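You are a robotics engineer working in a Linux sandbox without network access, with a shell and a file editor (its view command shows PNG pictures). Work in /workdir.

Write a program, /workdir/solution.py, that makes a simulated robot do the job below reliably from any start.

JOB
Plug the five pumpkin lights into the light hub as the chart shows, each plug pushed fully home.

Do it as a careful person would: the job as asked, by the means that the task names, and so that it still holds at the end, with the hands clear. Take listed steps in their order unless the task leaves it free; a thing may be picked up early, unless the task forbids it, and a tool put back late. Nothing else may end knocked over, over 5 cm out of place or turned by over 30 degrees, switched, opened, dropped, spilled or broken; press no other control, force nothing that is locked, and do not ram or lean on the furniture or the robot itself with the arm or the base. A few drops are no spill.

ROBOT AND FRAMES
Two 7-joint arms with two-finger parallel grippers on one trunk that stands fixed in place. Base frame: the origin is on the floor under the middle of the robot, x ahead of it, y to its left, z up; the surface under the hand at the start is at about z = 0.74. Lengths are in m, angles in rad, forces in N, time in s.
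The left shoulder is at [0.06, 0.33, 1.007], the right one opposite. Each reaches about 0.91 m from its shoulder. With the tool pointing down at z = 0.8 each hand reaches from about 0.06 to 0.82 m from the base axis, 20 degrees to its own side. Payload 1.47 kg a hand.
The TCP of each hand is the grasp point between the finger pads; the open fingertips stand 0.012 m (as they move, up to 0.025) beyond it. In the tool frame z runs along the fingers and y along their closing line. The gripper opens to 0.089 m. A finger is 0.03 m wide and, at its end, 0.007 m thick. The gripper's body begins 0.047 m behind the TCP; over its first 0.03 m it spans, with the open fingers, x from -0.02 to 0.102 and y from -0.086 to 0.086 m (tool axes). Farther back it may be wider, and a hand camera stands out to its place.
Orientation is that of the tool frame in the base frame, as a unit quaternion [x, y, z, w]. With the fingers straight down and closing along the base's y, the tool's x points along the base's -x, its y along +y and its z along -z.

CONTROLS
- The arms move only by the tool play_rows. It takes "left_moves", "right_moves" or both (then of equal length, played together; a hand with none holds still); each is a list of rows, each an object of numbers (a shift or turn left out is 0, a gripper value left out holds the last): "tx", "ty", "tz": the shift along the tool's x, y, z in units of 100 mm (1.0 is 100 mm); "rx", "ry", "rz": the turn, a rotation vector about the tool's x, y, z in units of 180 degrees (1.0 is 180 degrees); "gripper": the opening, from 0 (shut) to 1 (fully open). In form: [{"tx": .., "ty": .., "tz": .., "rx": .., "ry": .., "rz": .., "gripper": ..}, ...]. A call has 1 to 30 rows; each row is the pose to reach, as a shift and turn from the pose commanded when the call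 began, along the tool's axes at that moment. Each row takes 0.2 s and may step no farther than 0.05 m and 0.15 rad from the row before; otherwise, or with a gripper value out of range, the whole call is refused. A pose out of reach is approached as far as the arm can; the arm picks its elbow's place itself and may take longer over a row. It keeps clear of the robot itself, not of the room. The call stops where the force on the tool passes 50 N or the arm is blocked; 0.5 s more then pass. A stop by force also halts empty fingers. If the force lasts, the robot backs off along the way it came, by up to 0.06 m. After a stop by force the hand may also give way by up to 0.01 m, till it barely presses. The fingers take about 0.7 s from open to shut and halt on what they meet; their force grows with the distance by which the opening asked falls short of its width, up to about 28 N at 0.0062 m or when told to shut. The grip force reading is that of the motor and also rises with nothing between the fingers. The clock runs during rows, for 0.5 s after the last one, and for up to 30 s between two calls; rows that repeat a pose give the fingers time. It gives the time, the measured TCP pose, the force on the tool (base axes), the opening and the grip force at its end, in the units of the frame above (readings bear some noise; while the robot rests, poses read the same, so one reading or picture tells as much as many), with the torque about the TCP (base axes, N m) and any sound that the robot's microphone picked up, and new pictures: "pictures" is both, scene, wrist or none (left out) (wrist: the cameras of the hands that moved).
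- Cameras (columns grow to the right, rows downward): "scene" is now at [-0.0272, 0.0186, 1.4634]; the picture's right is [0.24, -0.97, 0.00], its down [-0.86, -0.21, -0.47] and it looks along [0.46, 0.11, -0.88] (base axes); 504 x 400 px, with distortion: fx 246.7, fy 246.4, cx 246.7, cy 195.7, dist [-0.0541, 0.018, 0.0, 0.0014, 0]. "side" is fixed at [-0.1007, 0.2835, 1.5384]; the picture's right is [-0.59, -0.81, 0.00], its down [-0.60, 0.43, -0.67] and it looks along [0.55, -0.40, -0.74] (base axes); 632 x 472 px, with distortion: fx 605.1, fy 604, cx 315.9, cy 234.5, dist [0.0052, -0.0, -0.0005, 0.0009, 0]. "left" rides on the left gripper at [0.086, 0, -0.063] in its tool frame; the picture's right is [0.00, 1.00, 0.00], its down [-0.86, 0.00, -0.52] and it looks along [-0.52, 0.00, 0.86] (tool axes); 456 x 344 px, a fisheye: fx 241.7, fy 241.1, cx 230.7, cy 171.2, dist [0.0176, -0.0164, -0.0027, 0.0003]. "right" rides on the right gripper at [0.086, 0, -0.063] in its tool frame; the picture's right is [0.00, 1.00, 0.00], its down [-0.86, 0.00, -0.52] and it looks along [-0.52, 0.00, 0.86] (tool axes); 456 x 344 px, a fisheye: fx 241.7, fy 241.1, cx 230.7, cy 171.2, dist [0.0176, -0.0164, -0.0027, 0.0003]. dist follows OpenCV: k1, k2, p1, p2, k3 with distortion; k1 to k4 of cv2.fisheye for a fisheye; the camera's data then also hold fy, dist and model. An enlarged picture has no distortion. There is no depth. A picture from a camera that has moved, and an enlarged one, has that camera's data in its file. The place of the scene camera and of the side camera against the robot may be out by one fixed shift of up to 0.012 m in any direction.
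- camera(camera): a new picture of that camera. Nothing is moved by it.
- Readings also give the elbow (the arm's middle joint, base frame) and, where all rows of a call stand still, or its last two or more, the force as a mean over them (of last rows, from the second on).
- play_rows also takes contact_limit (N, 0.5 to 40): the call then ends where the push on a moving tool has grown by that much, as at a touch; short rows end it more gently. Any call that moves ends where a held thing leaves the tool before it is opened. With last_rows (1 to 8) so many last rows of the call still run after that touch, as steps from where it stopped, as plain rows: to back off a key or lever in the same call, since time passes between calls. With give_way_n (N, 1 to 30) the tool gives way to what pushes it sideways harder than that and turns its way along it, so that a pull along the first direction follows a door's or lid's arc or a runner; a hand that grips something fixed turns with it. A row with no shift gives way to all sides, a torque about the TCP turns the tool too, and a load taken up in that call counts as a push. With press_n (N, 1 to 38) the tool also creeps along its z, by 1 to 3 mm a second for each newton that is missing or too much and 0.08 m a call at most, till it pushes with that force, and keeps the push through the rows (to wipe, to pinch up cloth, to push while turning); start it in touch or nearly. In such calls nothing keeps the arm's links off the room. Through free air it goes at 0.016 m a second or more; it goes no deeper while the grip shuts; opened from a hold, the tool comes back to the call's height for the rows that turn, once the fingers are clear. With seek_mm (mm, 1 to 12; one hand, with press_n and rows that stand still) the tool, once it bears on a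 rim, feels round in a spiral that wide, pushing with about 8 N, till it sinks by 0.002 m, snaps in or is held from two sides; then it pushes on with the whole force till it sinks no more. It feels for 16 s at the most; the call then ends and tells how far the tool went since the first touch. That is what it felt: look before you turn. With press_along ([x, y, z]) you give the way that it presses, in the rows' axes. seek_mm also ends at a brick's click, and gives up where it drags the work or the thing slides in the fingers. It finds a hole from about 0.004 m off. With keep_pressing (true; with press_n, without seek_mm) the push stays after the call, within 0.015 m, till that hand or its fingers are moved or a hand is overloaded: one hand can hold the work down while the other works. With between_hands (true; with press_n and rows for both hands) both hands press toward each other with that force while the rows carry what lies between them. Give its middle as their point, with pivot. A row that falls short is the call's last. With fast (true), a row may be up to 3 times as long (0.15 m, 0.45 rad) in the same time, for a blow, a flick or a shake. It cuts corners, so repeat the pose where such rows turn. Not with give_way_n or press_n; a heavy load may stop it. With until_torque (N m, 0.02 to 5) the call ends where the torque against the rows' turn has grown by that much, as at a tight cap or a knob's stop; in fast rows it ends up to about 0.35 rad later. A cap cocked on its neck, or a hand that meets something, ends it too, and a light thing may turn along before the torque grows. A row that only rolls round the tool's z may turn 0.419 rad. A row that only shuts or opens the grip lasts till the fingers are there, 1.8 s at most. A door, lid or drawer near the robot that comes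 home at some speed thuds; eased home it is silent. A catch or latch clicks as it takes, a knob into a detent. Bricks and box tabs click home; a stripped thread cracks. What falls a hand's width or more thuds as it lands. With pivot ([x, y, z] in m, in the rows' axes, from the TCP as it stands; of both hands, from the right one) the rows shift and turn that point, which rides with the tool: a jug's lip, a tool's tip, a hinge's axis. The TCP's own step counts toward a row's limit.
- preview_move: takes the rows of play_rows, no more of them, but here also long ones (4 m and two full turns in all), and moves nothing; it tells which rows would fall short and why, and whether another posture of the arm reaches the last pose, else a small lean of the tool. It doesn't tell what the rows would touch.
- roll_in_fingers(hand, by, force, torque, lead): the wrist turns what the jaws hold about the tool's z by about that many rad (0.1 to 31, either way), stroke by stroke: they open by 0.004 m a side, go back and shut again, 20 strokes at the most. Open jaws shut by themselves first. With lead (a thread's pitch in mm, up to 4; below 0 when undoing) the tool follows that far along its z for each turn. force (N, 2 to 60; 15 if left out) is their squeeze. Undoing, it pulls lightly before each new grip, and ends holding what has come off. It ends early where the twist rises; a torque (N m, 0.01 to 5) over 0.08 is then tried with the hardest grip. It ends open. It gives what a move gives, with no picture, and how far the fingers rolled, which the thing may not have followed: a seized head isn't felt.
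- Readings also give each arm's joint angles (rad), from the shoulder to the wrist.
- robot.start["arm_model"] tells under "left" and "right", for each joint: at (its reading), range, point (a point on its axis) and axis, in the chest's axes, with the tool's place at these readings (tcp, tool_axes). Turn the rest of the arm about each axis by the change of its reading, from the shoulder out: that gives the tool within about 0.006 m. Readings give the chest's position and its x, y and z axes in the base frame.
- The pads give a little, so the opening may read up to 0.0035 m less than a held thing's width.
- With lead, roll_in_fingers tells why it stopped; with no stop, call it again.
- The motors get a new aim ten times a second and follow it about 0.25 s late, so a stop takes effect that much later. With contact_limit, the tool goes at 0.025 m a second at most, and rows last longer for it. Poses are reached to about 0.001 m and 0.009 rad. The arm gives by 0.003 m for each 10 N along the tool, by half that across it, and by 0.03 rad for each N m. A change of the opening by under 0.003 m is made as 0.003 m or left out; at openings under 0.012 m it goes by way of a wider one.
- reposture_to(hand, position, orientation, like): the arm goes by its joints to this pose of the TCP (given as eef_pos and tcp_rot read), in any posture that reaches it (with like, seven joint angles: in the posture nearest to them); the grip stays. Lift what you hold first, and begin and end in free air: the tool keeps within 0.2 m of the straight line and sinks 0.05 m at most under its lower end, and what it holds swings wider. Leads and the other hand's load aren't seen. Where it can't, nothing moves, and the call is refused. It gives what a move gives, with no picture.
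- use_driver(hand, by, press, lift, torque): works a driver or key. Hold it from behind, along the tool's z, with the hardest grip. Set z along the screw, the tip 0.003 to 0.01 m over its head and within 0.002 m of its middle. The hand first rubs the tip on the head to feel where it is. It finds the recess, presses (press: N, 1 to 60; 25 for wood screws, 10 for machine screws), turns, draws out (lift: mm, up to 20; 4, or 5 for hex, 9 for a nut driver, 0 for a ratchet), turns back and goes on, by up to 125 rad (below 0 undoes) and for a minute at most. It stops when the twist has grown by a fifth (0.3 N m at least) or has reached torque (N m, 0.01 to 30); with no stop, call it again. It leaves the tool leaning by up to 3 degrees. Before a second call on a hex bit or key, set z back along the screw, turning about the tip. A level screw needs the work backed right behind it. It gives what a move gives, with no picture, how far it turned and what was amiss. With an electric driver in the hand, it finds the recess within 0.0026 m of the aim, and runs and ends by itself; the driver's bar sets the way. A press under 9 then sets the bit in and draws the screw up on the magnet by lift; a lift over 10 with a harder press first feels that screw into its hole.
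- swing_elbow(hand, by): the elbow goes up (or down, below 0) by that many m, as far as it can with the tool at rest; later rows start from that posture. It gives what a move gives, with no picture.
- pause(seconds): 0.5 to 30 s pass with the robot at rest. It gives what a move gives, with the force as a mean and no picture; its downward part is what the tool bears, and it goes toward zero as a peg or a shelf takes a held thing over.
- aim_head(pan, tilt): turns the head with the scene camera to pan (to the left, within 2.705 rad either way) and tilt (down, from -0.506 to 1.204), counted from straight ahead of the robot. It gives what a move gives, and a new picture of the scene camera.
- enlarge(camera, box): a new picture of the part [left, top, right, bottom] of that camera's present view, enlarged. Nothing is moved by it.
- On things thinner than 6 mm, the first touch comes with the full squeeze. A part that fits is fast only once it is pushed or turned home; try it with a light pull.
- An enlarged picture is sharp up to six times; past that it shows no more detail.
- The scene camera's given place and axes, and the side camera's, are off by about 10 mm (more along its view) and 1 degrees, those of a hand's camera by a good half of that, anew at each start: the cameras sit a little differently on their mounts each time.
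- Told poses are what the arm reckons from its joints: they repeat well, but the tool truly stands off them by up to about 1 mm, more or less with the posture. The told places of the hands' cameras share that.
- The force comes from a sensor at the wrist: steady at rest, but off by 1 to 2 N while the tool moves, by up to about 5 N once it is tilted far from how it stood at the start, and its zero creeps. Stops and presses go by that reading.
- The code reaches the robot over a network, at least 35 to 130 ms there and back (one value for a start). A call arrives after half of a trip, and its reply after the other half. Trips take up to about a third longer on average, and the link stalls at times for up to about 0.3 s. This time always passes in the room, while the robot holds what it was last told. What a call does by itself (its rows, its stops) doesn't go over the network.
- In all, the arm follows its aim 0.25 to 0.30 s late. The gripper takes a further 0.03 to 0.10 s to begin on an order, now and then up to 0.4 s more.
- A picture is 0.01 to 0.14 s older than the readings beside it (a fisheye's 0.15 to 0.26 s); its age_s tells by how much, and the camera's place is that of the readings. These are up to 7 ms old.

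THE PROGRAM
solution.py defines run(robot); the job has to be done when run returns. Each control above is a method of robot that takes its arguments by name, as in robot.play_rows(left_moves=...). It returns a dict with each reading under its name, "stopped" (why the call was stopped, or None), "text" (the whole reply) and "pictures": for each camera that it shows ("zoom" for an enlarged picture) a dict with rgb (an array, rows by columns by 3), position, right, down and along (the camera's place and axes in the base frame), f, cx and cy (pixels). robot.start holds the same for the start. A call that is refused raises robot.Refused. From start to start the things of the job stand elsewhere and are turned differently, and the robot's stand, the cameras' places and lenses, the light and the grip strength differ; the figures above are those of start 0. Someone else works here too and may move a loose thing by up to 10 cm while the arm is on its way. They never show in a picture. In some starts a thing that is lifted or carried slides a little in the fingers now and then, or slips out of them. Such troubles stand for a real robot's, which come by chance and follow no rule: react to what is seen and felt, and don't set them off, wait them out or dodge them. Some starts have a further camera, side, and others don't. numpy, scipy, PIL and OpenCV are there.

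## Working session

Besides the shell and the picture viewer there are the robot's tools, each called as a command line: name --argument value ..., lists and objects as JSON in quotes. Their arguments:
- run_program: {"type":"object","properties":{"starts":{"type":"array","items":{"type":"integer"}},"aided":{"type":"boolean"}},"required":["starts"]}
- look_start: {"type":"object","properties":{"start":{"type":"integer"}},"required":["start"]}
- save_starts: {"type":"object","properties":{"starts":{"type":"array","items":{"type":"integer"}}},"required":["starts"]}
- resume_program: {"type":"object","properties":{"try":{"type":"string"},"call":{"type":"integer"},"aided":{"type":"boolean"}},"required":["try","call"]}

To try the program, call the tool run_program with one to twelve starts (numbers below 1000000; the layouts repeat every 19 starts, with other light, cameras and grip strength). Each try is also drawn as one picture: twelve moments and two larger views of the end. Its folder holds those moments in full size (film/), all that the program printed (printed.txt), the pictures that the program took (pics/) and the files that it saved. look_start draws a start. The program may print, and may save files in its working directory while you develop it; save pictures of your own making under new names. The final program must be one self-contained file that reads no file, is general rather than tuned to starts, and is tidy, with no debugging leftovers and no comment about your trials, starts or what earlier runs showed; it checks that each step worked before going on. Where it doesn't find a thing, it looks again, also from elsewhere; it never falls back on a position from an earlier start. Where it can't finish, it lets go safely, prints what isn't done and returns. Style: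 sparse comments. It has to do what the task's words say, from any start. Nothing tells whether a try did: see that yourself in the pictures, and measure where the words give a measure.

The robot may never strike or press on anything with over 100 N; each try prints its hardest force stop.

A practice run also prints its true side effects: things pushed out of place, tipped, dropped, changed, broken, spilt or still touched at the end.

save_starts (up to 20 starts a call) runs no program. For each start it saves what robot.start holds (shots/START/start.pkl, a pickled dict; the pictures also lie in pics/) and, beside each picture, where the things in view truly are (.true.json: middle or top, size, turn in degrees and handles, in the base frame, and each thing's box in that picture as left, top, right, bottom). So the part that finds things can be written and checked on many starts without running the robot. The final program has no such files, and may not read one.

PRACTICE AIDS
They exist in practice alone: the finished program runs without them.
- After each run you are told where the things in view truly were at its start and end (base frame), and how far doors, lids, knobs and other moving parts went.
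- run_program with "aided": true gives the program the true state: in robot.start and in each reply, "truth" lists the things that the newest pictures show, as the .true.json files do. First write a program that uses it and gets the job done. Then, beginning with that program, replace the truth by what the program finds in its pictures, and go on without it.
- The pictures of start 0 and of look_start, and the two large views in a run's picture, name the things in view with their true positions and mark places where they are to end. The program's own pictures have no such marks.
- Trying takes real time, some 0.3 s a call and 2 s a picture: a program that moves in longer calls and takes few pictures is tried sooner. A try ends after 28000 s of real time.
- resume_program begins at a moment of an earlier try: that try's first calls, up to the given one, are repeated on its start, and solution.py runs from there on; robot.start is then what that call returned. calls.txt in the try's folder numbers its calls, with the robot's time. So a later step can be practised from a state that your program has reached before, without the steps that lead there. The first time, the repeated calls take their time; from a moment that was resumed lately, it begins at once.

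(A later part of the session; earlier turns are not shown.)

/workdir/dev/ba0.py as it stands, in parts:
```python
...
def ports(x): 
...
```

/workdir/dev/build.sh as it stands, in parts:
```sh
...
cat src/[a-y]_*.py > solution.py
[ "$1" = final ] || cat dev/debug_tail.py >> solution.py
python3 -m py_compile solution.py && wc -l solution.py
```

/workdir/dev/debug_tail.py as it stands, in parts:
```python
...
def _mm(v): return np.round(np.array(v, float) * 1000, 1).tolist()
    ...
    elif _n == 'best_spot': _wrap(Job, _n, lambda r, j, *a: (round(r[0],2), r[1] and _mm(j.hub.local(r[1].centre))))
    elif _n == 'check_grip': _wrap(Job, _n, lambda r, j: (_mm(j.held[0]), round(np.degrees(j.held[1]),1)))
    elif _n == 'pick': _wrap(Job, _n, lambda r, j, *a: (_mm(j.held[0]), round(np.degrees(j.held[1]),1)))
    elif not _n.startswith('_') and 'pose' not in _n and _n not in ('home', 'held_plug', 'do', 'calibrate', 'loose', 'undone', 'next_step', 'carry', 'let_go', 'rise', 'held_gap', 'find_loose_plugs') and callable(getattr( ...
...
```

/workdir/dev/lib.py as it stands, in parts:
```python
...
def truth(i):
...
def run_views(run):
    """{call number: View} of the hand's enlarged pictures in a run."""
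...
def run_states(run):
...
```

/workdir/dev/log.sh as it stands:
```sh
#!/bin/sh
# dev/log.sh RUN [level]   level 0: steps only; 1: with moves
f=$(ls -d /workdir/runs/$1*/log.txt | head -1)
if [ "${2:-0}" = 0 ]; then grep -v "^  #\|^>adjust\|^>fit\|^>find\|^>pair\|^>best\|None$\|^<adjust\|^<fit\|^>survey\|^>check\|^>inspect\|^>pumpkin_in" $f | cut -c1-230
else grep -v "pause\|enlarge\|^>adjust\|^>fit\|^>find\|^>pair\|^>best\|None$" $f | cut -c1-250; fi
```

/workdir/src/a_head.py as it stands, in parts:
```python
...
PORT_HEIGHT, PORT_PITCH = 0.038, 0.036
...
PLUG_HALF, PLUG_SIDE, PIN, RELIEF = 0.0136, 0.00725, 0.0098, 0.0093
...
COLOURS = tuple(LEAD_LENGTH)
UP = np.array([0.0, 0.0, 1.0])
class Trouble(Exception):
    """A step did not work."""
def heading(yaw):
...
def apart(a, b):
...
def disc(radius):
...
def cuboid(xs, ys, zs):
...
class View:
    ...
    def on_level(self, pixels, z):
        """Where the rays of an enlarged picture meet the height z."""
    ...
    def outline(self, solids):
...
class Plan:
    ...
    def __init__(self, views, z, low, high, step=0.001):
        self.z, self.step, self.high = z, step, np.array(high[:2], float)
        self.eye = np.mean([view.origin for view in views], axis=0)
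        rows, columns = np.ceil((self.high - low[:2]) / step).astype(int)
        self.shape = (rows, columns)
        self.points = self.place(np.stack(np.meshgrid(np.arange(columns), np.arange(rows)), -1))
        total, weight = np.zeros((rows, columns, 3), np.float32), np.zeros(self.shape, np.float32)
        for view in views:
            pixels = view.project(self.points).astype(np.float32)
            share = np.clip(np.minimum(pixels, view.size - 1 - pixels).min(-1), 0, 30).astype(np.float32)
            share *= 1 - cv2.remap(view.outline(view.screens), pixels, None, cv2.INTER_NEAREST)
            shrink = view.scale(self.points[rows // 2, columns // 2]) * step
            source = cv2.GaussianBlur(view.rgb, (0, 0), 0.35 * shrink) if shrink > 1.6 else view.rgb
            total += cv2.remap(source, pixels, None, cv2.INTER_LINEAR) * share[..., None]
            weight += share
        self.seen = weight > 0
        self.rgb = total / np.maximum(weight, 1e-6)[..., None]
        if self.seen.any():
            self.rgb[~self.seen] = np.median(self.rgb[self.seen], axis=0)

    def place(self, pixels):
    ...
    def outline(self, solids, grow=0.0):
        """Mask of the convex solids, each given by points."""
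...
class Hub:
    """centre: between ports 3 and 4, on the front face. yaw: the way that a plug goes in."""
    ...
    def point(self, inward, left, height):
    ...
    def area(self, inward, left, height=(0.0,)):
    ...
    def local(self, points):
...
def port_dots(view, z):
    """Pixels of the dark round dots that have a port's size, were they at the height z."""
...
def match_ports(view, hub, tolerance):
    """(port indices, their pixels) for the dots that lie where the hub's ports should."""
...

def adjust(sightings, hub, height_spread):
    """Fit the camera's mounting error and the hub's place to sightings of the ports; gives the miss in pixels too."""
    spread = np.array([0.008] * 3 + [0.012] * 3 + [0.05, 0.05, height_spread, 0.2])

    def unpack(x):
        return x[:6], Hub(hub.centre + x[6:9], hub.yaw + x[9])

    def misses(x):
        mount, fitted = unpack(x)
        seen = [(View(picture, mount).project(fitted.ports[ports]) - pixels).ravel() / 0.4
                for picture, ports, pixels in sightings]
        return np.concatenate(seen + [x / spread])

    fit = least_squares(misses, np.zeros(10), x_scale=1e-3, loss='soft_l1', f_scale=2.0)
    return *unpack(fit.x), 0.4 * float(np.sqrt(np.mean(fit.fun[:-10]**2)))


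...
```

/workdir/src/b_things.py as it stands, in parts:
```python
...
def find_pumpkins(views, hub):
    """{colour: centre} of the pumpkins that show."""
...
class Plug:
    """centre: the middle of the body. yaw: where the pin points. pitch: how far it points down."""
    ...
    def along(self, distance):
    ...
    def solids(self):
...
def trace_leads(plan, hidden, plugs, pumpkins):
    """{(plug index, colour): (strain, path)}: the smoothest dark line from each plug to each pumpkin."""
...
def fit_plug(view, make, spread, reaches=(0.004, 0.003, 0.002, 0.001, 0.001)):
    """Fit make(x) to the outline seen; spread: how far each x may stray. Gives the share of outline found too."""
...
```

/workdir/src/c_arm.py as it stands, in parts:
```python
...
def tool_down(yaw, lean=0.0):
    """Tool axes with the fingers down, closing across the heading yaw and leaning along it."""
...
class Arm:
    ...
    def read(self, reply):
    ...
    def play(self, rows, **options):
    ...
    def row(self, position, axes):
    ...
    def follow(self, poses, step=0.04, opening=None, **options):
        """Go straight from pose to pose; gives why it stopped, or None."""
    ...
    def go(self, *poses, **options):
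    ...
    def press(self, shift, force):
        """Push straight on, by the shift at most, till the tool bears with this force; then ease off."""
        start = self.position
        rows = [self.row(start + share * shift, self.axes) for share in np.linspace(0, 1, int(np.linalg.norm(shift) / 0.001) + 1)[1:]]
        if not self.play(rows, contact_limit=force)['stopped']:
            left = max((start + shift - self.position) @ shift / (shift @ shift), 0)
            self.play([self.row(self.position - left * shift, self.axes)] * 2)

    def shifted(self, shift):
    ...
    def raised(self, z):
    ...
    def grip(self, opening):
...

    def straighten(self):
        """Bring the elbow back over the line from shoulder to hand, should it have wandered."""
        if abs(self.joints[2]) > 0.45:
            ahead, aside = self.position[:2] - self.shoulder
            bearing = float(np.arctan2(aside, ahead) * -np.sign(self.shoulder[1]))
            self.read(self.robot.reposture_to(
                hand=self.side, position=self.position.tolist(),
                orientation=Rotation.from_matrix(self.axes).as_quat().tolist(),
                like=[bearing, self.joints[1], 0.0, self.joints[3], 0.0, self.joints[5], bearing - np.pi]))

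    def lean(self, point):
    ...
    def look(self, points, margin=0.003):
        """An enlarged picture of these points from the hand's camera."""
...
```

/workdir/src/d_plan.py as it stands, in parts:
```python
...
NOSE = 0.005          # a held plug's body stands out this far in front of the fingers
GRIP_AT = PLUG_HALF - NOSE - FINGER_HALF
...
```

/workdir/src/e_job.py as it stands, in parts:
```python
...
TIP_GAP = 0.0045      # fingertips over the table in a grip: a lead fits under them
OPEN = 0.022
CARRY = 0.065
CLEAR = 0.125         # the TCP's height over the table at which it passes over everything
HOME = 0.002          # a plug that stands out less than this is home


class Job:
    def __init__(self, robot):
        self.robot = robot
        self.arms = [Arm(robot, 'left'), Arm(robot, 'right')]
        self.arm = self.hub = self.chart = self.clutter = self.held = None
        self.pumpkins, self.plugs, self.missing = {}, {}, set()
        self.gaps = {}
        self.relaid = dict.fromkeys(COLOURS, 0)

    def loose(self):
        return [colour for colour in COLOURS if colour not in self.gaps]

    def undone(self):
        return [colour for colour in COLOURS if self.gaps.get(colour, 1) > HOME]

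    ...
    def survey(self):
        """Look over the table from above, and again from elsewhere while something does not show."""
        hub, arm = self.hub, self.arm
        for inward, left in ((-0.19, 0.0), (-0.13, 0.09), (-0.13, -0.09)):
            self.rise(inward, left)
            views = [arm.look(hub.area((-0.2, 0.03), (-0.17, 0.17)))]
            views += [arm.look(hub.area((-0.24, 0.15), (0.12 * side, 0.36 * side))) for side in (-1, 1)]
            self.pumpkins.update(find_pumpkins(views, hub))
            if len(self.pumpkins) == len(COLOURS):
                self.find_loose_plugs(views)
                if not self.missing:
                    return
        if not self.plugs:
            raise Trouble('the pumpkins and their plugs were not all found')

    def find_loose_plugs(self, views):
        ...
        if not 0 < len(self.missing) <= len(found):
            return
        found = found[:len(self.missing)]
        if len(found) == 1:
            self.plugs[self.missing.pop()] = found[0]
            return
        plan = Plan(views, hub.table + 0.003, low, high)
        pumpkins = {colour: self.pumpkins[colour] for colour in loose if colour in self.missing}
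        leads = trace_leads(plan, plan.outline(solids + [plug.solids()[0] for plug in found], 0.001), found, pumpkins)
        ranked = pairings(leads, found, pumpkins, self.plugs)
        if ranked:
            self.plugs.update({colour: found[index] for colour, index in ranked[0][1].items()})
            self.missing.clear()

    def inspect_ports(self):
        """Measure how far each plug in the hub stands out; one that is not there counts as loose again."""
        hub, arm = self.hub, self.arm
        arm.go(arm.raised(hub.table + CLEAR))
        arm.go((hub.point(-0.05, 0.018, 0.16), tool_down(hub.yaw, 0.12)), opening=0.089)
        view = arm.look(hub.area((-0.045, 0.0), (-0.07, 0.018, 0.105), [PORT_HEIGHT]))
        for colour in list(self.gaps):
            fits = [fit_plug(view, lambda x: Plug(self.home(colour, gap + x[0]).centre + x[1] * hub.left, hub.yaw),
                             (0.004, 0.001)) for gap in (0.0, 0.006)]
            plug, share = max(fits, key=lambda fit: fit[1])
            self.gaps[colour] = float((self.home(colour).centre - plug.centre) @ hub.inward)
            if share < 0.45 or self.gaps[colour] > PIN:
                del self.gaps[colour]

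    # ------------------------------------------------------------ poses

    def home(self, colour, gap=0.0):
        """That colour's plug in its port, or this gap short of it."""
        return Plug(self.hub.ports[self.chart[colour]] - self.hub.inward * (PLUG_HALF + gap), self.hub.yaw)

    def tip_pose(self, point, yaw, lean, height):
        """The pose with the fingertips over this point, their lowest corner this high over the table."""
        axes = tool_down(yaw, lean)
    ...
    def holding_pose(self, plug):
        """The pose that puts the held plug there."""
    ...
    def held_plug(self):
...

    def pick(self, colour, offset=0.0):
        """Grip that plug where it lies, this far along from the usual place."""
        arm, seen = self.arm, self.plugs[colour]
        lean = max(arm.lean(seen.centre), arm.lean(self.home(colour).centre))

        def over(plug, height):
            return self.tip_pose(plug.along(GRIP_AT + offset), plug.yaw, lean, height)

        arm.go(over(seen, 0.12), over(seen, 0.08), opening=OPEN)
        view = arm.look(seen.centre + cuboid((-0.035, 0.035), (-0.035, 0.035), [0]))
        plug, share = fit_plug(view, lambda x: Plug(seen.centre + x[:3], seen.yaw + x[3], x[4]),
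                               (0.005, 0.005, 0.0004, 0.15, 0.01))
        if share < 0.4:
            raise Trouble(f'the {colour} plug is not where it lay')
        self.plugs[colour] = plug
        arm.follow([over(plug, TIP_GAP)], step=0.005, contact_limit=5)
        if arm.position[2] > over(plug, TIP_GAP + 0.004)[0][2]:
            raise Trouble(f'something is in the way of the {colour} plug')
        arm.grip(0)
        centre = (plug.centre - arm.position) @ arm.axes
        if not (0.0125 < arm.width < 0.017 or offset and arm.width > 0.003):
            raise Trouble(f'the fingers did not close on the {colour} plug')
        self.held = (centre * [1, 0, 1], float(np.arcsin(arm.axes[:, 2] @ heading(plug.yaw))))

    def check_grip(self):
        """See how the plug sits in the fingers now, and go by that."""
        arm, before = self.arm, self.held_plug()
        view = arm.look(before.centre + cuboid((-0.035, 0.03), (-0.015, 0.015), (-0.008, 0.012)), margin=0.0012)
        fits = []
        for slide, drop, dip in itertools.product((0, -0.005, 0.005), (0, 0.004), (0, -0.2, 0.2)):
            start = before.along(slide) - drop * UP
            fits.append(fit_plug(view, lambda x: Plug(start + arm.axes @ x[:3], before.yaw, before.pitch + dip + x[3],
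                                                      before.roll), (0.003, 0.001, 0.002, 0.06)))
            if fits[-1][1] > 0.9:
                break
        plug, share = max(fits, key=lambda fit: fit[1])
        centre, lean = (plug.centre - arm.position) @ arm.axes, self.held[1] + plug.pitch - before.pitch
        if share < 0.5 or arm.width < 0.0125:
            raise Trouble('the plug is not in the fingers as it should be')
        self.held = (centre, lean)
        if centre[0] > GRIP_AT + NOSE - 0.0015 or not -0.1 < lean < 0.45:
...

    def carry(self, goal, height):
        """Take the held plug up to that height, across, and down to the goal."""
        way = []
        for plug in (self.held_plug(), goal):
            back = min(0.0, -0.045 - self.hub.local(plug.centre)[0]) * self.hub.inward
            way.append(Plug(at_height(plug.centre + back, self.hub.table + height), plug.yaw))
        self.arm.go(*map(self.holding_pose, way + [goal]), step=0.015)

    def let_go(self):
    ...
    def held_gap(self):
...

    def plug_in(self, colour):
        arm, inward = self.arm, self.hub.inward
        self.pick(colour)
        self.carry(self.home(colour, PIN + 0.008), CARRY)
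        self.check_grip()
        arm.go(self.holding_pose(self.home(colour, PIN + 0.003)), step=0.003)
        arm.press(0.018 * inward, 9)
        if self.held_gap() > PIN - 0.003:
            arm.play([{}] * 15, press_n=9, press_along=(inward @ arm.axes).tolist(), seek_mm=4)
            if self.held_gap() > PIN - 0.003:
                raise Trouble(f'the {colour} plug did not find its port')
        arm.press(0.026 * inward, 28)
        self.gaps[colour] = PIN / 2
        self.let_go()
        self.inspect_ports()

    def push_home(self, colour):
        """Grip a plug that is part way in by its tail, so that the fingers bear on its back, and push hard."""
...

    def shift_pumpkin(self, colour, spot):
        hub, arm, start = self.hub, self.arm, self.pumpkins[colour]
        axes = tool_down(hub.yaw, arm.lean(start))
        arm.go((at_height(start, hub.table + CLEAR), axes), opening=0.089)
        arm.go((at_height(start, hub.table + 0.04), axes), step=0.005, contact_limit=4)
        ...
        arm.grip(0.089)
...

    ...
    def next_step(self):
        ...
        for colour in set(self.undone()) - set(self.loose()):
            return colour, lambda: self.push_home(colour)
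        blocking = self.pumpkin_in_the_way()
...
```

View /workdir/dev/v.png

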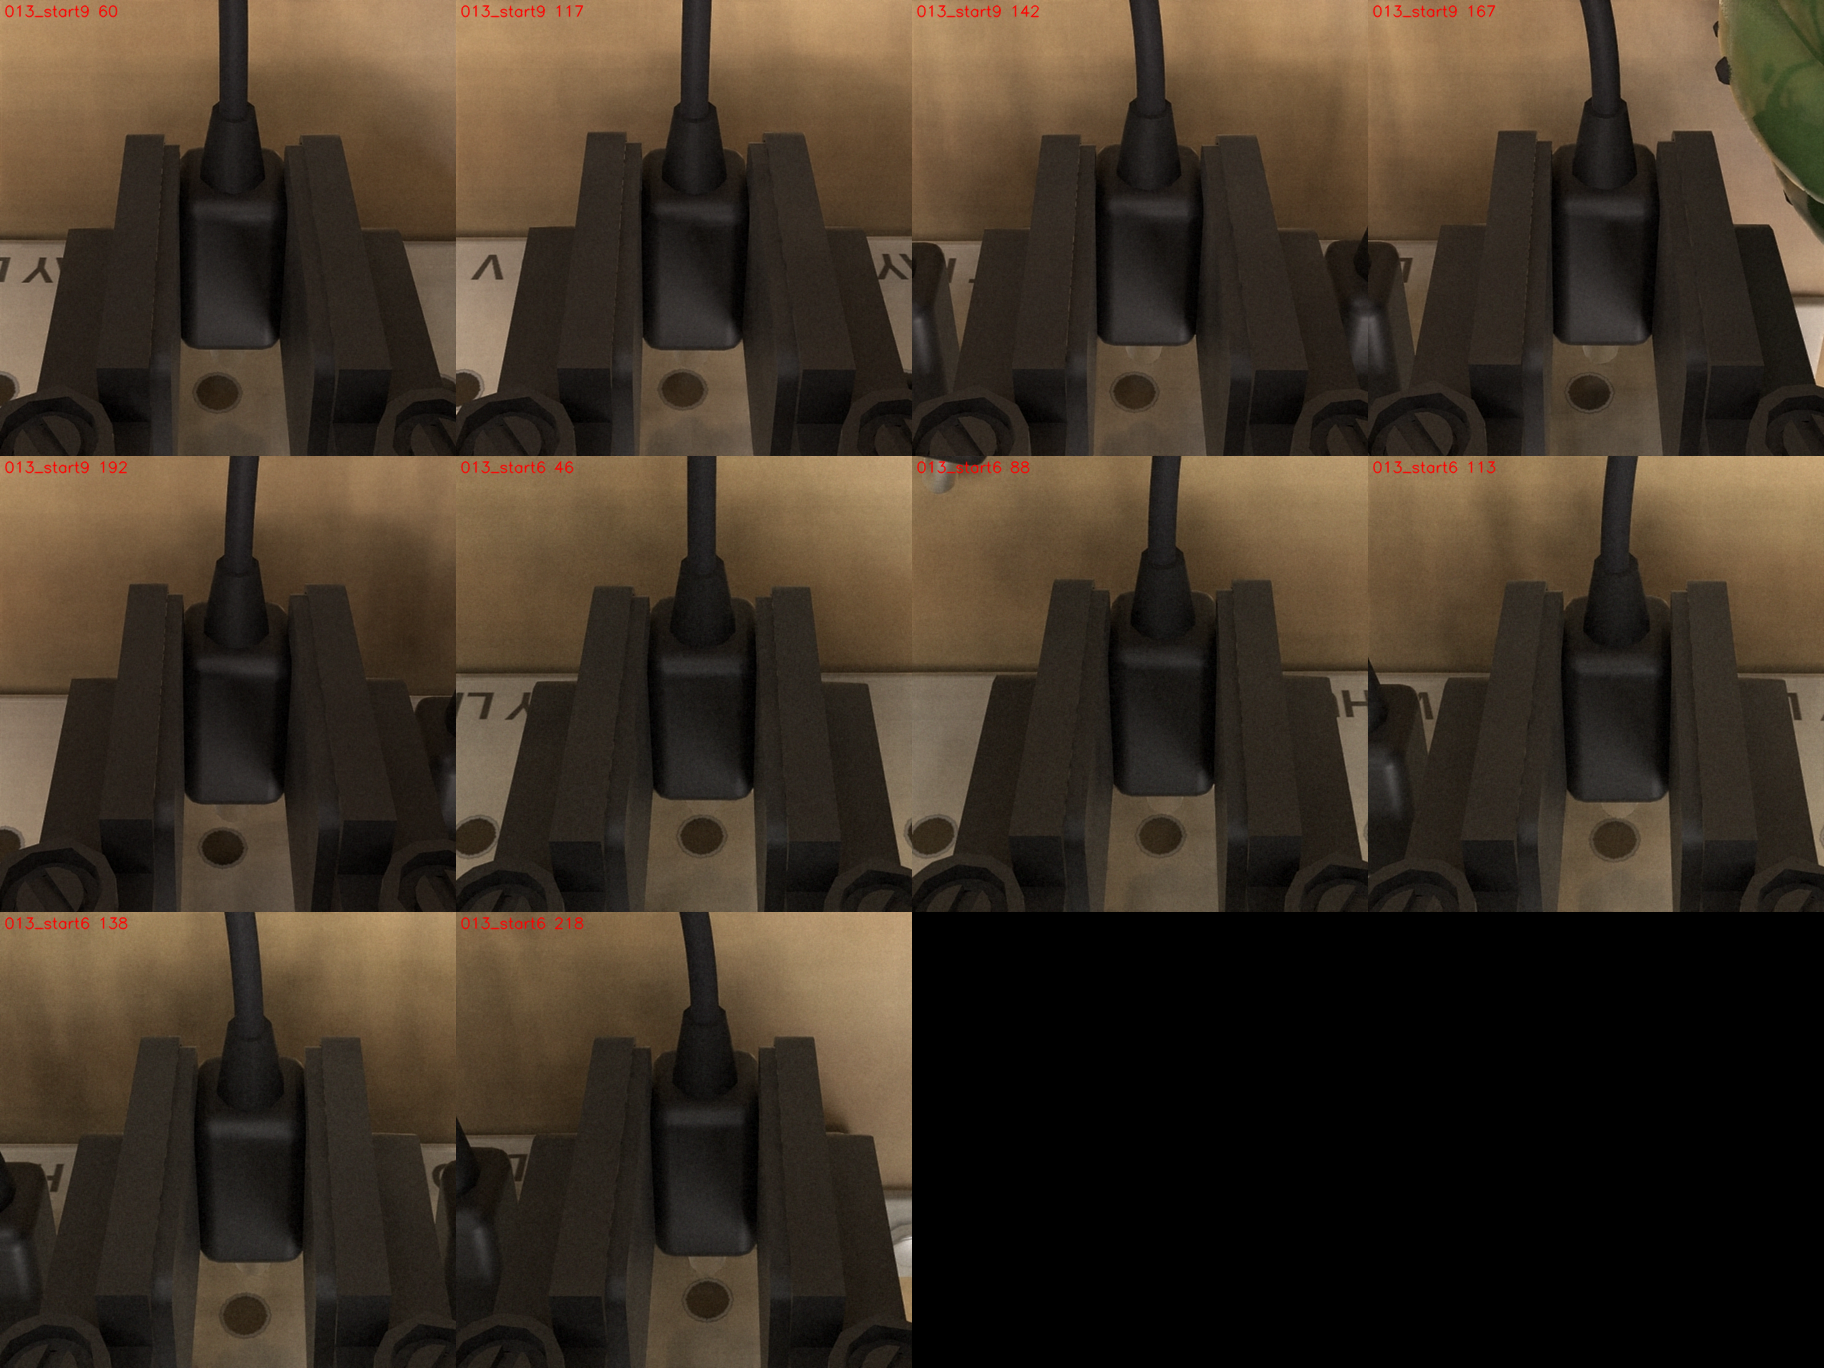

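```bash
cd /workdir; cat > dev/t9.py <<'E'
from lib import *
import re
def pose(l):
    m=re.findall(r'\[([-\d., ]+)\]',l.split('}')[-1]); p=np.array(eval(m[0]))/1000; e=eval(m[1])
    return p, Rotation.from_euler('ZYX',e,degrees=True).as_matrix()@np.diag([-1.,1,-1])
rows=[]
for r in sys.argv[1:]:
    V=run_views(r); L=open(glob.glob(f'/workdir/runs/{r}*/log.txt')[0]).read().split('\n'); S=run_states(r)
    if len(S)<2: continue
    hub=Hub(*S[-1]['hub']); chart=S[-1]['chart']
    for i,l in enumerate(L):
        if l.startswith('>plug_in'): col=l.split()[1]
        if l.startswith('>check_grip'):
            n=[int(x.split()[0][1:]) for x in L[i:i+8] if ' enlarge ' in x][0]; v=V[n]
            j=next(k for k in range(i,len(L)) if L[k].startswith('<check_grip'))
            c=np.array(eval(re.search(r'\[.*?\]',L[j])[0]))/1000
            tip=c+[-PLUG_HALF-PIN,0,0]
            pre=pose(L[j+1]); first=pose(L[j+2]); k=j+3
            if 'seek' in L[k]: k+=1
            fin=pose(L[k]); port=hub.ports[chart[col]]
            f=lambda P,t=tip:(P[0]+P[1]@t-port)*1000
            dots=port_dots(v,port[2]); d=None
            if len(dots):
                pts=v.on_level(dots,port[2]); d=(pts[np.linalg.norm(pts-port,axis=1).argmin()]-port)*1000
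            print(r[-6:],col[0],'pre',f(pre).round(1),'first',f(first).round(1),'fin',f(fin,c+[-PLUG_HALF,0,0]).round(1),'seen',None if d is None else d[:2].round(1),'SEEK' if k>j+3 else '', 'snap' in L[k])
E
python3 dev/t9.py 012_start5 013_start0 013_start1 013_start2 013_start3 013_start4 013_start6 013_start8 013_start9
```

```text
start5 w pre [-3.3 -0.1  0.4] first [ 6.3 -0.2 -0.2] fin [ 0.  -0.1 -0.5] seen [-0.  -0.3]  True
start5 y pre [-3.3  0.   1. ] first [ 2.8 -0.1 -0. ] fin [ 0.7 -0.1 -1.4] seen [-0.1 -0.2] SEEK True
start5 o pre [-3.1 -0.1  0.1] first [ 4.  -0.1 -0.5] fin [ 0.1 -0.2 -0.6] seen [-0.4 -0.1]  True
start5 g pre [-3.2 -0.2 -0.1] first [ 3.9 -0.4 -0.2] fin [ 0.1 -0.1 -0.4] seen [-0.3 -0.3]  True
start5 b pre [-2.9  0.   0.1] first [ 3.2 -0.  -0.1] fin [ 0.3 -0.   0.1] seen [ 0.3 -0.1]  True
start0 w pre [-2.7 -0.1 -0.2] first [ 6.3  0.5 -0.3] fin [ 0.5  0.3 -0.9] seen [-0.2  0.3]  True
start0 y pre [-3.1  0.  -0.2] first [ 4.5  0.5 -0.1] fin [ 0.3  0.5 -1.1] seen [-0.3  0.5]  True
start0 o pre [-3.5  0.   0.3] first [ 5.7  0.8 -0.4] fin [ 0.8  0.6 -0.8] seen [0.  0.5]  True
start0 g pre [-2.8 -0.5 -0.3] first [ 4.7  0.2 -0.7] fin [ 0.8  0.2 -1.3] seen [0.  0.5]  True
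start0 b pre [-2.8 -0.1 -0. ] first [ 4.4  0.6 -0.1] fin [ 0.4  0.6 -0.8] seen [-0.3  0.4]  True
start1 w pre [-3.2 -0.2 -0.2] first [ 3.4  0.5 -0.3] fin [ 0.6  0.5 -0.4] seen [0.1 0.3]  True
start1 y pre [-3.   0.7  1.1] first [4.2 0.7 1.4] fin [0.4 0.5 0.8] seen [0.1 0.3]  True
start1 o pre [-3.3 -0.2 -0.1] first [ 4.5  0.5 -0.4] fin [ 1.   0.3 -0.4] seen [0.7 0.3]  True
start1 g pre [-3.  -0.2  0.1] first [ 7.  -0.1 -0.1] fin [ 1.3  0.  -0.4] seen [ 0.5 -0. ]  True
start1 b pre [-3.2 -0.7 -0.3] first [ 4.6  0.3 -0.4] fin [ 0.6  0.2 -0.2] seen [0.2 0.4]  True
start2 w pre [-2.8 -0.1 -0.6] first [ 4.8  0.4 -0.7] fin [-0.   0.6 -0.6] seen [-0.2  0.3]  True
start2 y pre [-3.2  0.3 -0. ] first [ 6.2  0.1 -0.3] fin [ 0.8  0.  -1.1] seen [-0.2  0.1]  True
start2 o pre [-2.9  0.3  0.4] first [ 5.8  0.3 -0.4] fin [ 1.2  0.4 -1. ] seen [0.4 0.2]  True
start2 b pre [-2.9  0.4  0.6] first [5.  0.4 0. ] fin [ 1.3  0.3 -0.7] seen [0.1 0.3]  True
start2 g pre [-2.6 -0.2  0.2] first [ 8.6  0.2 -0.3] fin [ 1.9  0.4 -1.7] seen [0.2 0.2]  True
start3 w pre [-2.4 -0.3 -0.5] first [ 4.6 -0.3  0.2] fin [ 0.3 -0.3  0.2] seen [0.8 0. ]  True
start3 y pre [-3.6  0.4 -0.7] first [ 5.1 -0.1  0.1] fin [ 0.7  0.1 -0.3] seen [0.7 0.1]  True
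start3 o pre [-3.1  0.4 -0.3] first [4.9 0.2 0.2] fin [ 0.4 -0.1  0.1] seen [0.6 0.1]  True
start3 g pre [-2.6  0.3 -0.9] first [ 4.7  0.6 -0.5] fin [ 0.9  0.9 -0.5] seen [0.6 0.4]  True
start3 b pre [-2.9 -0.  -0.6] first [ 4.2 -0.5 -0. ] fin [ 0.1 -0.5  0.2] seen [ 0.5 -0.1]  True
start4 w pre [-2.5 -0.2 -0. ] first [ 6.  -0.3 -0.4] fin [ 1.4 -0.5 -0.5] seen [ 0.7 -0.2]  True
start4 y pre [-3.  -0.6 -0.2] first [ 5.4 -0.4  0.1] fin [ 0.8 -0.3 -0. ] seen [ 1.1 -0. ]  True
start4 o pre [-2.8  0.   1.2] first [ 5.8 -0.3  1.3] fin [ 0.2 -0.2  0.7] seen [-0.2 -0.1]  True
start4 g pre [-2.7 -0.  -0.2] first [ 3.  -0.4 -0. ] fin [-1.3 -0.4  0.3] seen [ 0.1 -0.1] SEEK False
start4 b pre [-2.8  0.1  0.3] first [ 5.1 -0.5  0.1] fin [ 0.7 -0.3 -0.4] seen [ 0.2 -0.2]  True
start6 w pre [-2.8 -0.3 -0.8] first [ 2.4  0.3 -0.4] fin [-0.   0.2 -1.4] seen [-1.3  0.2] SEEK True
start6 o pre [-3.  -0.1  0.2] first [ 6.6  0.3 -0.6] fin [-0.   0.5 -0.3] seen [-0.6  0.2]  True
start6 g pre [-3.   0.2 -0.8] first [ 4.2  0.6 -0.5] fin [-0.2  0.4 -0.5] seen [-0.6  0.1]  True
start6 b pre [-3.   0.  -0.7] first [ 2.3 -0.1  0.4] fin [-3.   0.2  1.2] seen [ 3.1 -0.3] SEEK False
start6 y pre [-2.3  0.5 -0.4] first [ 2.8  1.  -0.8] fin [-2.   0.8  0. ] seen [-1.6  0.3] SEEK True
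start8 y pre [-3.9 -0.3  4.1] first [2.8 0.2 4.6] fin [-0.1  0.3  2.5] seen [2.7 0. ]  True
start8 o pre [-2.8 -0.4 -0.4] first [ 3.9  0.2 -0.1] fin [ 0.8  0.5 -0.3] seen [1.1 0.1]  True
start8 g pre [-3.1  0.5 -0.5] first [ 3.4  0.2 -0.3] fin [0.4 0.4 0.2] seen [0.7 0.2]  True
start8 w pre [-3.   0.5  2.6] first [3.5 0.1 1.9] fin [0.6 0.4 1.3] seen [0.4 0.2]  True
start8 b pre [-3.2 -0.2 -0.4] first [ 6.5  0.  -0.5] fin [ 1.2  0.2 -0.9] seen [-0.1  0.1]  True
start9 w pre [-2.5  0.1 -0.3] first [ 4.6  0.7 -0.1] fin [ 0.1  0.3 -0.3] seen [-0.   0.1]  True
start9 g pre [-3.2  0.4 -0.7] first [ 3.6  0.4 -0.3] fin [ 0.6  0.4 -0.3] seen [0.3 0.3]  True
start9 b pre [-3.2 -0.9 -0.1] first [4.4 0.4 0.1] fin [ 0.2  0.3 -0.4] seen [0.1 0.3]  True
start9 y pre [-2.7  0.3 -0.2] first [ 3.1  0.4 -0.6] fin [ 0.2  0.2 -0.2] seen [0.2 0. ]  True
start9 o pre [-2.9 -0.1 -1.2] first [ 1.4  0.6 -0.5] fin [ 1.   0.8 -0.7] seen [0.4 0.5] SEEK False
```

```bash
cd /workdir; python3 - <<'E'
import pickle
s=pickle.load(open('shots/0/start.pkl','rb'))
m=s['arm_model']
for side in ('left','right'):
    print(side, m[side].keys() if isinstance(m[side],dict) else type(m[side]))
    js=m[side]['joints'] if 'joints' in m[side] else m[side]
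    print([j['range'] for j in js])
E
dev/log.sh 013_start6 1 | grep "^  #12[0-9]\|^  #13[01]" | cut -c1-160; ls dev
```

```text
left dict_keys(['at', 'range', 'point', 'axis', 'slides', 'tcp', 'tool_axes'])
  #120 t186.4 r n3  [563.5, -50.5, 899.4] [-0.4, -6.7, 0.1] F[0.4, 0.2, -0.6] w0.0888 g0.1 j[0.4, 0.3, 0.1, -2.5] 
  #123 t188.8 r n2  [563.6, -50.7, 899.2] [-0.4, -6.7, 0.3] F[0.6, 0.1, -0.4] w0.0888 g0.0 j[0.4, 0.3, 0.1, -2.5] 
  #124 t190.9 r n8  [423.8, -66.3, 1125.4] [-0.3, -0.2, 0.0] F[0.2, -0.1, -1.3] w0.0888 g0.0 j[0.4, -0.1, 0.2, -2.5] 
  #131 t198.1 r n10  [452.5, -182.6, 844.7] [28.0, -0.1, -0.3] F[0.2, 0.2, 0.0] w0.0216 g0.0 j[2.1, -0.2, -1.7, -3.0] 
ba0.py
base.py
build.sh
debug_tail.py
lib.py
log.sh
m_right_0.png
m_right_12.png
m_scene_0.png
m_scene_12.png
m_side_0.png
m_side_18.png
m_side_9.png
mos.py
mosaic.py
t1.py
t10.py
t11.py
t12.py
t13.py
t2.py
t3.py
t4.py
t5.py
t6.py
t7.py
t8.py
t9.py
tile.py
v.png
v1.png
v2.pngTraceback (most recent call last):
  File "<stdin>", line 7, in <module>
TypeError: string indices must be integers, not 'str'
```

```bash
cd /workdir; python3 - <<'E'
import pickle, numpy as np
s=pickle.load(open('shots/0/start.pkl','rb'))
m=s['arm_model']
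for side in ('left','right'):
    print(side, np.round(m[side]['range'],2).tolist())
print({k:np.round(v,3).tolist() for k,v in m['right'].items() if k not in('range',)})
E
```

```text
left [[-3.05, 3.05], [-2.02, 2.06], [-3.05, 3.05], [-0.05, 3.16], [-3.05, 3.05], [-1.66, 3.11], [-3.05, 3.05]]
right [[-3.05, 3.05], [-2.02, 2.06], [-3.05, 3.05], [-0.05, 3.16], [-3.05, 3.05], [-1.66, 3.11], [-3.05, 3.05]]Traceback (most recent call last):
  File "<stdin>", line 6, in <module>
    return _wrapfunc(a, 'round', decimals=decimals, out=out)
    return _wrapit(obj, method, *args, **kwds)
    result = getattr(arr, method)(*args, **kwds)
numpy._core._exceptions._UFuncOutputCastingError: Cannot cast ufunc 'multiply' output from dtype('float64') to dtype('bool') with casting rule 'same_kind'
```

```bash
cd /workdir; cp -r src dev/src_v1; python3 - <<'E'
import re
def sub(f,a,b):
    s=open(f).read(); assert s.count(a)==1,(f,a,s.count(a)); open(f,'w').write(s.replace(a,b))
A,B,C,E='src/a_head.py','src/b_things.py','src/c_arm.py','src/e_job.py'
sub(A,"""            total += cv2.remap(source, pixels, None, cv2.INTER_LINEAR) * share[..., None]
""","""            share *= shrink**4
            total += cv2.remap(source, pixels, None, cv2.INTER_LINEAR) * share[..., None]
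""")
sub(A,"""def adjust(sightings""","""def hub_as_seen(view, hub):
    \"\"\"The hub, shifted to where its empty ports show in this view.\"\"\"
    ports, pixels = match_ports(view, hub, 0.004)
    if not len(ports):
        return hub
    return Hub(hub.centre + np.median(view.on_level(pixels, hub.centre[2]) - hub.ports[ports], axis=0), hub.yaw)


def adjust(sightings""")
sub(C,'''        """Push straight on, by the shift at most, till the tool bears with this force; then ease off."""
        start = self.position
        rows = [self.row(start + share * shift, self.axes) for share in np.linspace(0, 1, int(np.linalg.norm(shift) / 0.001) + 1)[1:]]
        if not self.play(rows, contact_limit=force)['stopped']:
            left = max((start + shift - self.position) @ shift / (shift @ shift), 0)
            self.play([self.row(self.position - left * shift, self.axes)] * 2)
''','''        """Push straight on till the tool bears with this force, then ease off; gives whether a snap was heard."""
        start, shares = self.position, np.linspace(0, 1, int(np.linalg.norm(shift) / 0.001) + 1)[1:]
        reply = self.play([self.row(start + share * shift, self.axes) for share in shares], contact_limit=force)
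        if not reply['stopped']:
            left = max((start + shift - self.position) @ shift / (shift @ shift), 0)
            self.play([self.row(self.position - left * shift, self.axes)] * 2)
        return 'snap' in reply['text']
''')
sub(C,'''    def straighten(self):
        """Bring the elbow back over the line from shoulder to hand, should it have wandered."""
        if abs(self.joints[2]) > 0.45:
            ahead, aside = self.position[:2] - self.shoulder
            bearing = float(np.arctan2(aside, ahead) * -np.sign(self.shoulder[1]))
            self.read(self.robot.reposture_to(
                hand=self.side, position=self.position.tolist(),
                orientation=Rotation.from_matrix(self.axes).as_quat().tolist(),
                like=[bearing, self.joints[1], 0.0, self.joints[3], 0.0, self.joints[5], bearing - np.pi]))
''','''    def bearing(self, point):
        """How far this point lies inward of straight ahead of the shoulder."""
        ahead, aside = point[:2] - self.shoulder
        return float(np.arctan2(aside, ahead) * -np.sign(self.shoulder[1]))

    def straighten(self):
        """Bring the elbow back over the line from shoulder to hand, should it have wandered."""
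        if abs(self.joints[2]) > 0.45:
            bearing = self.bearing(self.position)
            self.read(self.robot.reposture_to(
                hand=self.side, position=self.position.tolist(),
                orientation=Rotation.from_matrix(self.axes).as_quat().tolist(),
                like=[bearing, 0.4, 0.0, self.joints[3], 0.0, self.joints[5], bearing - np.pi]))
''')
sub(E,"HOME = 0.002          # a plug that stands out less than this is home\n","HOME = 0.0005         # a plug that stands out less than this is home\nSNAPPED = 0.0015      # or less than this, if it was heard to snap in\n")
sub(E,"        self.gaps = {}\n","        self.gaps, self.snapped = {}, set()\n")
sub(E,"        return [colour for colour in COLOURS if self.gaps.get(colour, 1) > HOME]","        return [colour for colour in COLOURS\n                if self.gaps.get(colour, np.inf) > (SNAPPED if colour in self.snapped else HOME)]")
sub(E,"hub.area((-0.24, 0.15), (0.12 * side, 0.36 * side))","hub.area((-0.31, 0.15), (0.12 * side, 0.36 * side))")
sub(E,"""        leads = trace_leads(plan, plan.outline(solids + [plug.solids()[0] for plug in found], 0.001), found, pumpkins)
        ranked = pairings(leads, found, pumpkins, self.plugs)
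""","""        hidden = plan.outline(solids + [plug.solids()[0] for plug in found], 0.001)
        hidden |= ~plan.seen & (cv2.dilate(plan.seen.astype(np.uint8), disc(40)) > 0)
        ranked = pairings(trace_leads(plan, hidden, found, pumpkins), found, pumpkins, self.plugs)
""")
s=open(E).read()
i,j=s.index("    def inspect_ports"),s.index("    # ------------------------------------------------------------ poses")
s=s[:i]+'''    def inspect_ports(self):
        """Measure how far each plug in the hub stands out; one that is not there counts as loose again."""
        hub, arm = self.hub, self.arm
        arm.go(arm.raised(hub.table + CLEAR))
        arm.go((hub.point(-0.05, 0, 0.16), tool_down(hub.yaw, 0.12)), opening=0.089)
        view = arm.look(hub.area((-0.045, 0.0), (-0.103, 0, 0.103), [PORT_HEIGHT]))
        shift = hub_as_seen(view, hub).centre - hub.centre
        for colour in list(self.gaps):
            home = self.home(colour).centre + shift
            fits = [fit_plug(view, lambda x: Plug(home - (gap + x[0]) * hub.inward + x[1] * hub.left, hub.yaw),
                             (0.004, 0.001)) for gap in (0.0, 0.006)]
            plug, share = max(fits, key=lambda fit: fit[1])
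            self.gaps[colour] = float((home - plug.centre) @ hub.inward)
            if share < 0.45 or self.gaps[colour] > PIN:
                del self.gaps[colour]

'''+s[j:]
i,j=s.index("    def pick"),s.index("    def carry")
s=s[:i]+'''    def pick(self, colour, offset=0.0):
        """Grip that plug, on the table or in its port, this far along from the usual place."""
        arm, in_port = self.arm, colour in self.gaps
        seen = self.home(colour, self.gaps[colour]) if in_port else self.plugs[colour]
        base = PORT_HEIGHT - PLUG_SIDE if in_port else 0.0
        lean = max(arm.lean(seen.centre), arm.lean(self.home(colour).centre))

        def over(plug, height):
            return self.tip_pose(plug.along(GRIP_AT + offset), plug.yaw, lean, height)

        arm.go(over(seen, 0.14), opening=OPEN)
        arm.straighten()
        arm.go(over(seen, 0.08))
        view = arm.look(seen.centre + cuboid((-0.035, 0.035), (-0.035, 0.035), [0]))
        plug, share = fit_plug(view, lambda x: Plug(seen.centre + x[:3], seen.yaw + x[3], x[4]),
                               (0.005, 0.005, 0.0004, 0.15, 0.01))
        if share < 0.4:
            raise Trouble(f'the {colour} plug is not where it was')
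        arm.follow([over(plug, base + TIP_GAP)], step=0.005, contact_limit=5)
        if arm.position[2] > over(plug, base + TIP_GAP + 0.004)[0][2]:
            raise Trouble(f'something is in the way of the {colour} plug')
        arm.grip(0)
        centre = (plug.centre - arm.position) @ arm.axes
        if not (0.0125 < arm.width < 0.017 or offset and arm.width > 0.003):
            raise Trouble(f'the fingers did not close on the {colour} plug')
        self.held = (centre * [1, 0, 1], float(np.arcsin(arm.axes[:, 2] @ heading(plug.yaw))))

    def check_grip(self):
        """See how the plug sits in the fingers now, and go by that; gives how far to the left the port shows."""
        arm, before = self.arm, self.held_plug()
        view = arm.look(before.centre + cuboid((-0.035, 0.036), (-0.015, 0.015), (-0.008, 0.012)), margin=0.0012)
        fits = []
        for slide, drop, dip in itertools.product((0, -0.005, 0.005), (0, 0.004), (0, -0.2, 0.2)):
            start = before.along(slide) - drop * UP
            fits.append(fit_plug(view, lambda x: Plug(start + arm.axes @ x[:3], before.yaw, before.pitch + dip + x[3],
                                                      before.roll), (0.003, 0.001, 0.002, 0.06)))
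            if fits[-1][1] > 0.9:
                break
        plug, share = max(fits, key=lambda fit: fit[1])
        centre, lean = (plug.centre - arm.position) @ arm.axes, self.held[1] + plug.pitch - before.pitch
        if share < 0.5 or arm.width < 0.0125:
            raise Trouble('the plug is not in the fingers as it should be')
        self.held = (centre, lean)
        if centre[0] > GRIP_AT + NOSE - 0.0015 or not -0.1 < lean < 0.45:
            raise Trouble('the plug has slid too far in the fingers')
        return self.hub.local(hub_as_seen(view, self.hub).centre)[1]

'''+s[j:]
i,j=s.index("    def plug_in"),s.index("    def shift_pumpkin")
s=s[:i]+'''    def insert(self, colour, left, up):
        """Try the held plug in its port, aiming this far to the left and up; gives whether it went home."""
        hub, arm = self.hub, self.arm
        aside = (self.check_grip() + left) * hub.left + up * UP
        for gap in (PIN + 0.005, PIN + 0.002):
            arm.go(self.holding_pose(Plug(self.home(colour, gap).centre + aside, hub.yaw)), step=0.002)
        snapped = arm.press(0.018 * hub.inward, 9)
        if self.held_gap() > PIN - 0.001:
            return False
        for force in (28, 38):
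            snapped |= arm.press(0.029 * hub.inward, force)
            if snapped:
                self.snapped.add(colour)
                return True
        return self.held_gap() < 0

    def draw_back(self):
        self.arm.go(self.arm.shifted((self.held_gap() - PIN - 0.008) * self.hub.inward), step=0.003)

    def plug_in(self, colour):
        """Plug in a loose plug, or one that is only part way in."""
        self.pick(colour)
        self.snapped.discard(colour)
        if self.gaps.pop(colour, None) is None:
            self.carry(self.home(colour, PIN + 0.008), CARRY)
        else:
            self.draw_back()
        for left, up in ((0, 0), (0, 1), (0, -1), (1, 0), (-1, 0)):
            if self.insert(colour, 0.0012 * left, 0.0012 * up):
                break
            self.draw_back()
        else:
            raise Trouble(f'the {colour} plug did not go into its port')
        self.gaps[colour] = PIN / 2
        self.let_go()
        self.inspect_ports()

'''+s[j:]
s=s.replace("return colour, lambda: self.push_home(colour)","return colour, lambda: self.plug_in(colour)")
open(E,'w').write(s)
sub('dev/debug_tail.py',"lambda r, j: (_mm(j.held[0]), round(np.degrees(j.held[1]),1)))\n    elif _n == 'pick'","lambda r, j: (_mm(j.held[0]), round(float(np.degrees(j.held[1])),1), _mm(r)))\n    elif _n == 'pick'")
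sub('dev/debug_tail.py',"lambda r, j, *a: (_mm(j.held[0]), round(np.degrees(j.held[1]),1)))","lambda r, j, *a: (_mm(j.held[0]), round(float(np.degrees(j.held[1])),1)))")
E
cat > dev/t7.py <<'E'
from lib import *
import re
class R: pass
for run in sys.argv[1:]:
    V=run_views(run); ns=sorted(V)
    l=[x for x in open(glob.glob(f'/workdir/runs/{run}*/log.txt')[0]) if x.startswith('<adjust')][5]
    m=re.search(r'hub (\[.*?\]) (\S+)',l); hub=Hub(np.array(eval(m[1]))/1000,np.radians(float(m[2])))
    views=[V[n] for n in ns[6:9]]
    j=Job.__new__(Job); j.hub=hub; j.gaps={}; j.plugs={}; j.pumpkins=find_pumpkins(views,hub)
    _p=pairings
    def pairings(*a):
        r=_p(*a); print(run,[round(s) for s,_ in r[:3]],end=' '); return r
    t=time.time(); j.find_loose_plugs(views); pairings=_p
    T=truth(int(run.split('start')[1]))
    print({c[0]:round(1000*apart(p.centre,T[c+' pumpkin plug']['centre'])) for c,p in j.plugs.items() if c+' pumpkin plug' in T}, round(time.time()-t,1))
E
dev/build.sh && python3 dev/t7.py $(cd runs; ls -d 013*)
```

```text
1229 solution.py
{'o': 0, 'w': 1, 'g': 1, 'b': 1, 'y': 1} 1.8
{'o': 2, 'w': 2, 'g': 2, 'b': 1, 'y': 1} 1.5
{'o': 2, 'w': 1, 'g': 2, 'b': 1, 'y': 1} 1.7
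{'o': 4, 'w': 3, 'g': 3, 'b': 4, 'y': 2} 1.6
{'o': 1, 'w': 1, 'g': 2, 'b': 1, 'y': 1} 1.5
{'o': 1, 'w': 1, 'g': 1, 'b': 1, 'y': 1} 1.6
{'o': 1, 'w': 1, 'g': 1, 'b': 1, 'y': 1} 1.6
{'o': 1, 'w': 2, 'g': 1, 'b': 1, 'y': 1} 1.5
{'o': 1, 'w': 2, 'g': 1, 'b': 0, 'y': 0} 1.7
```

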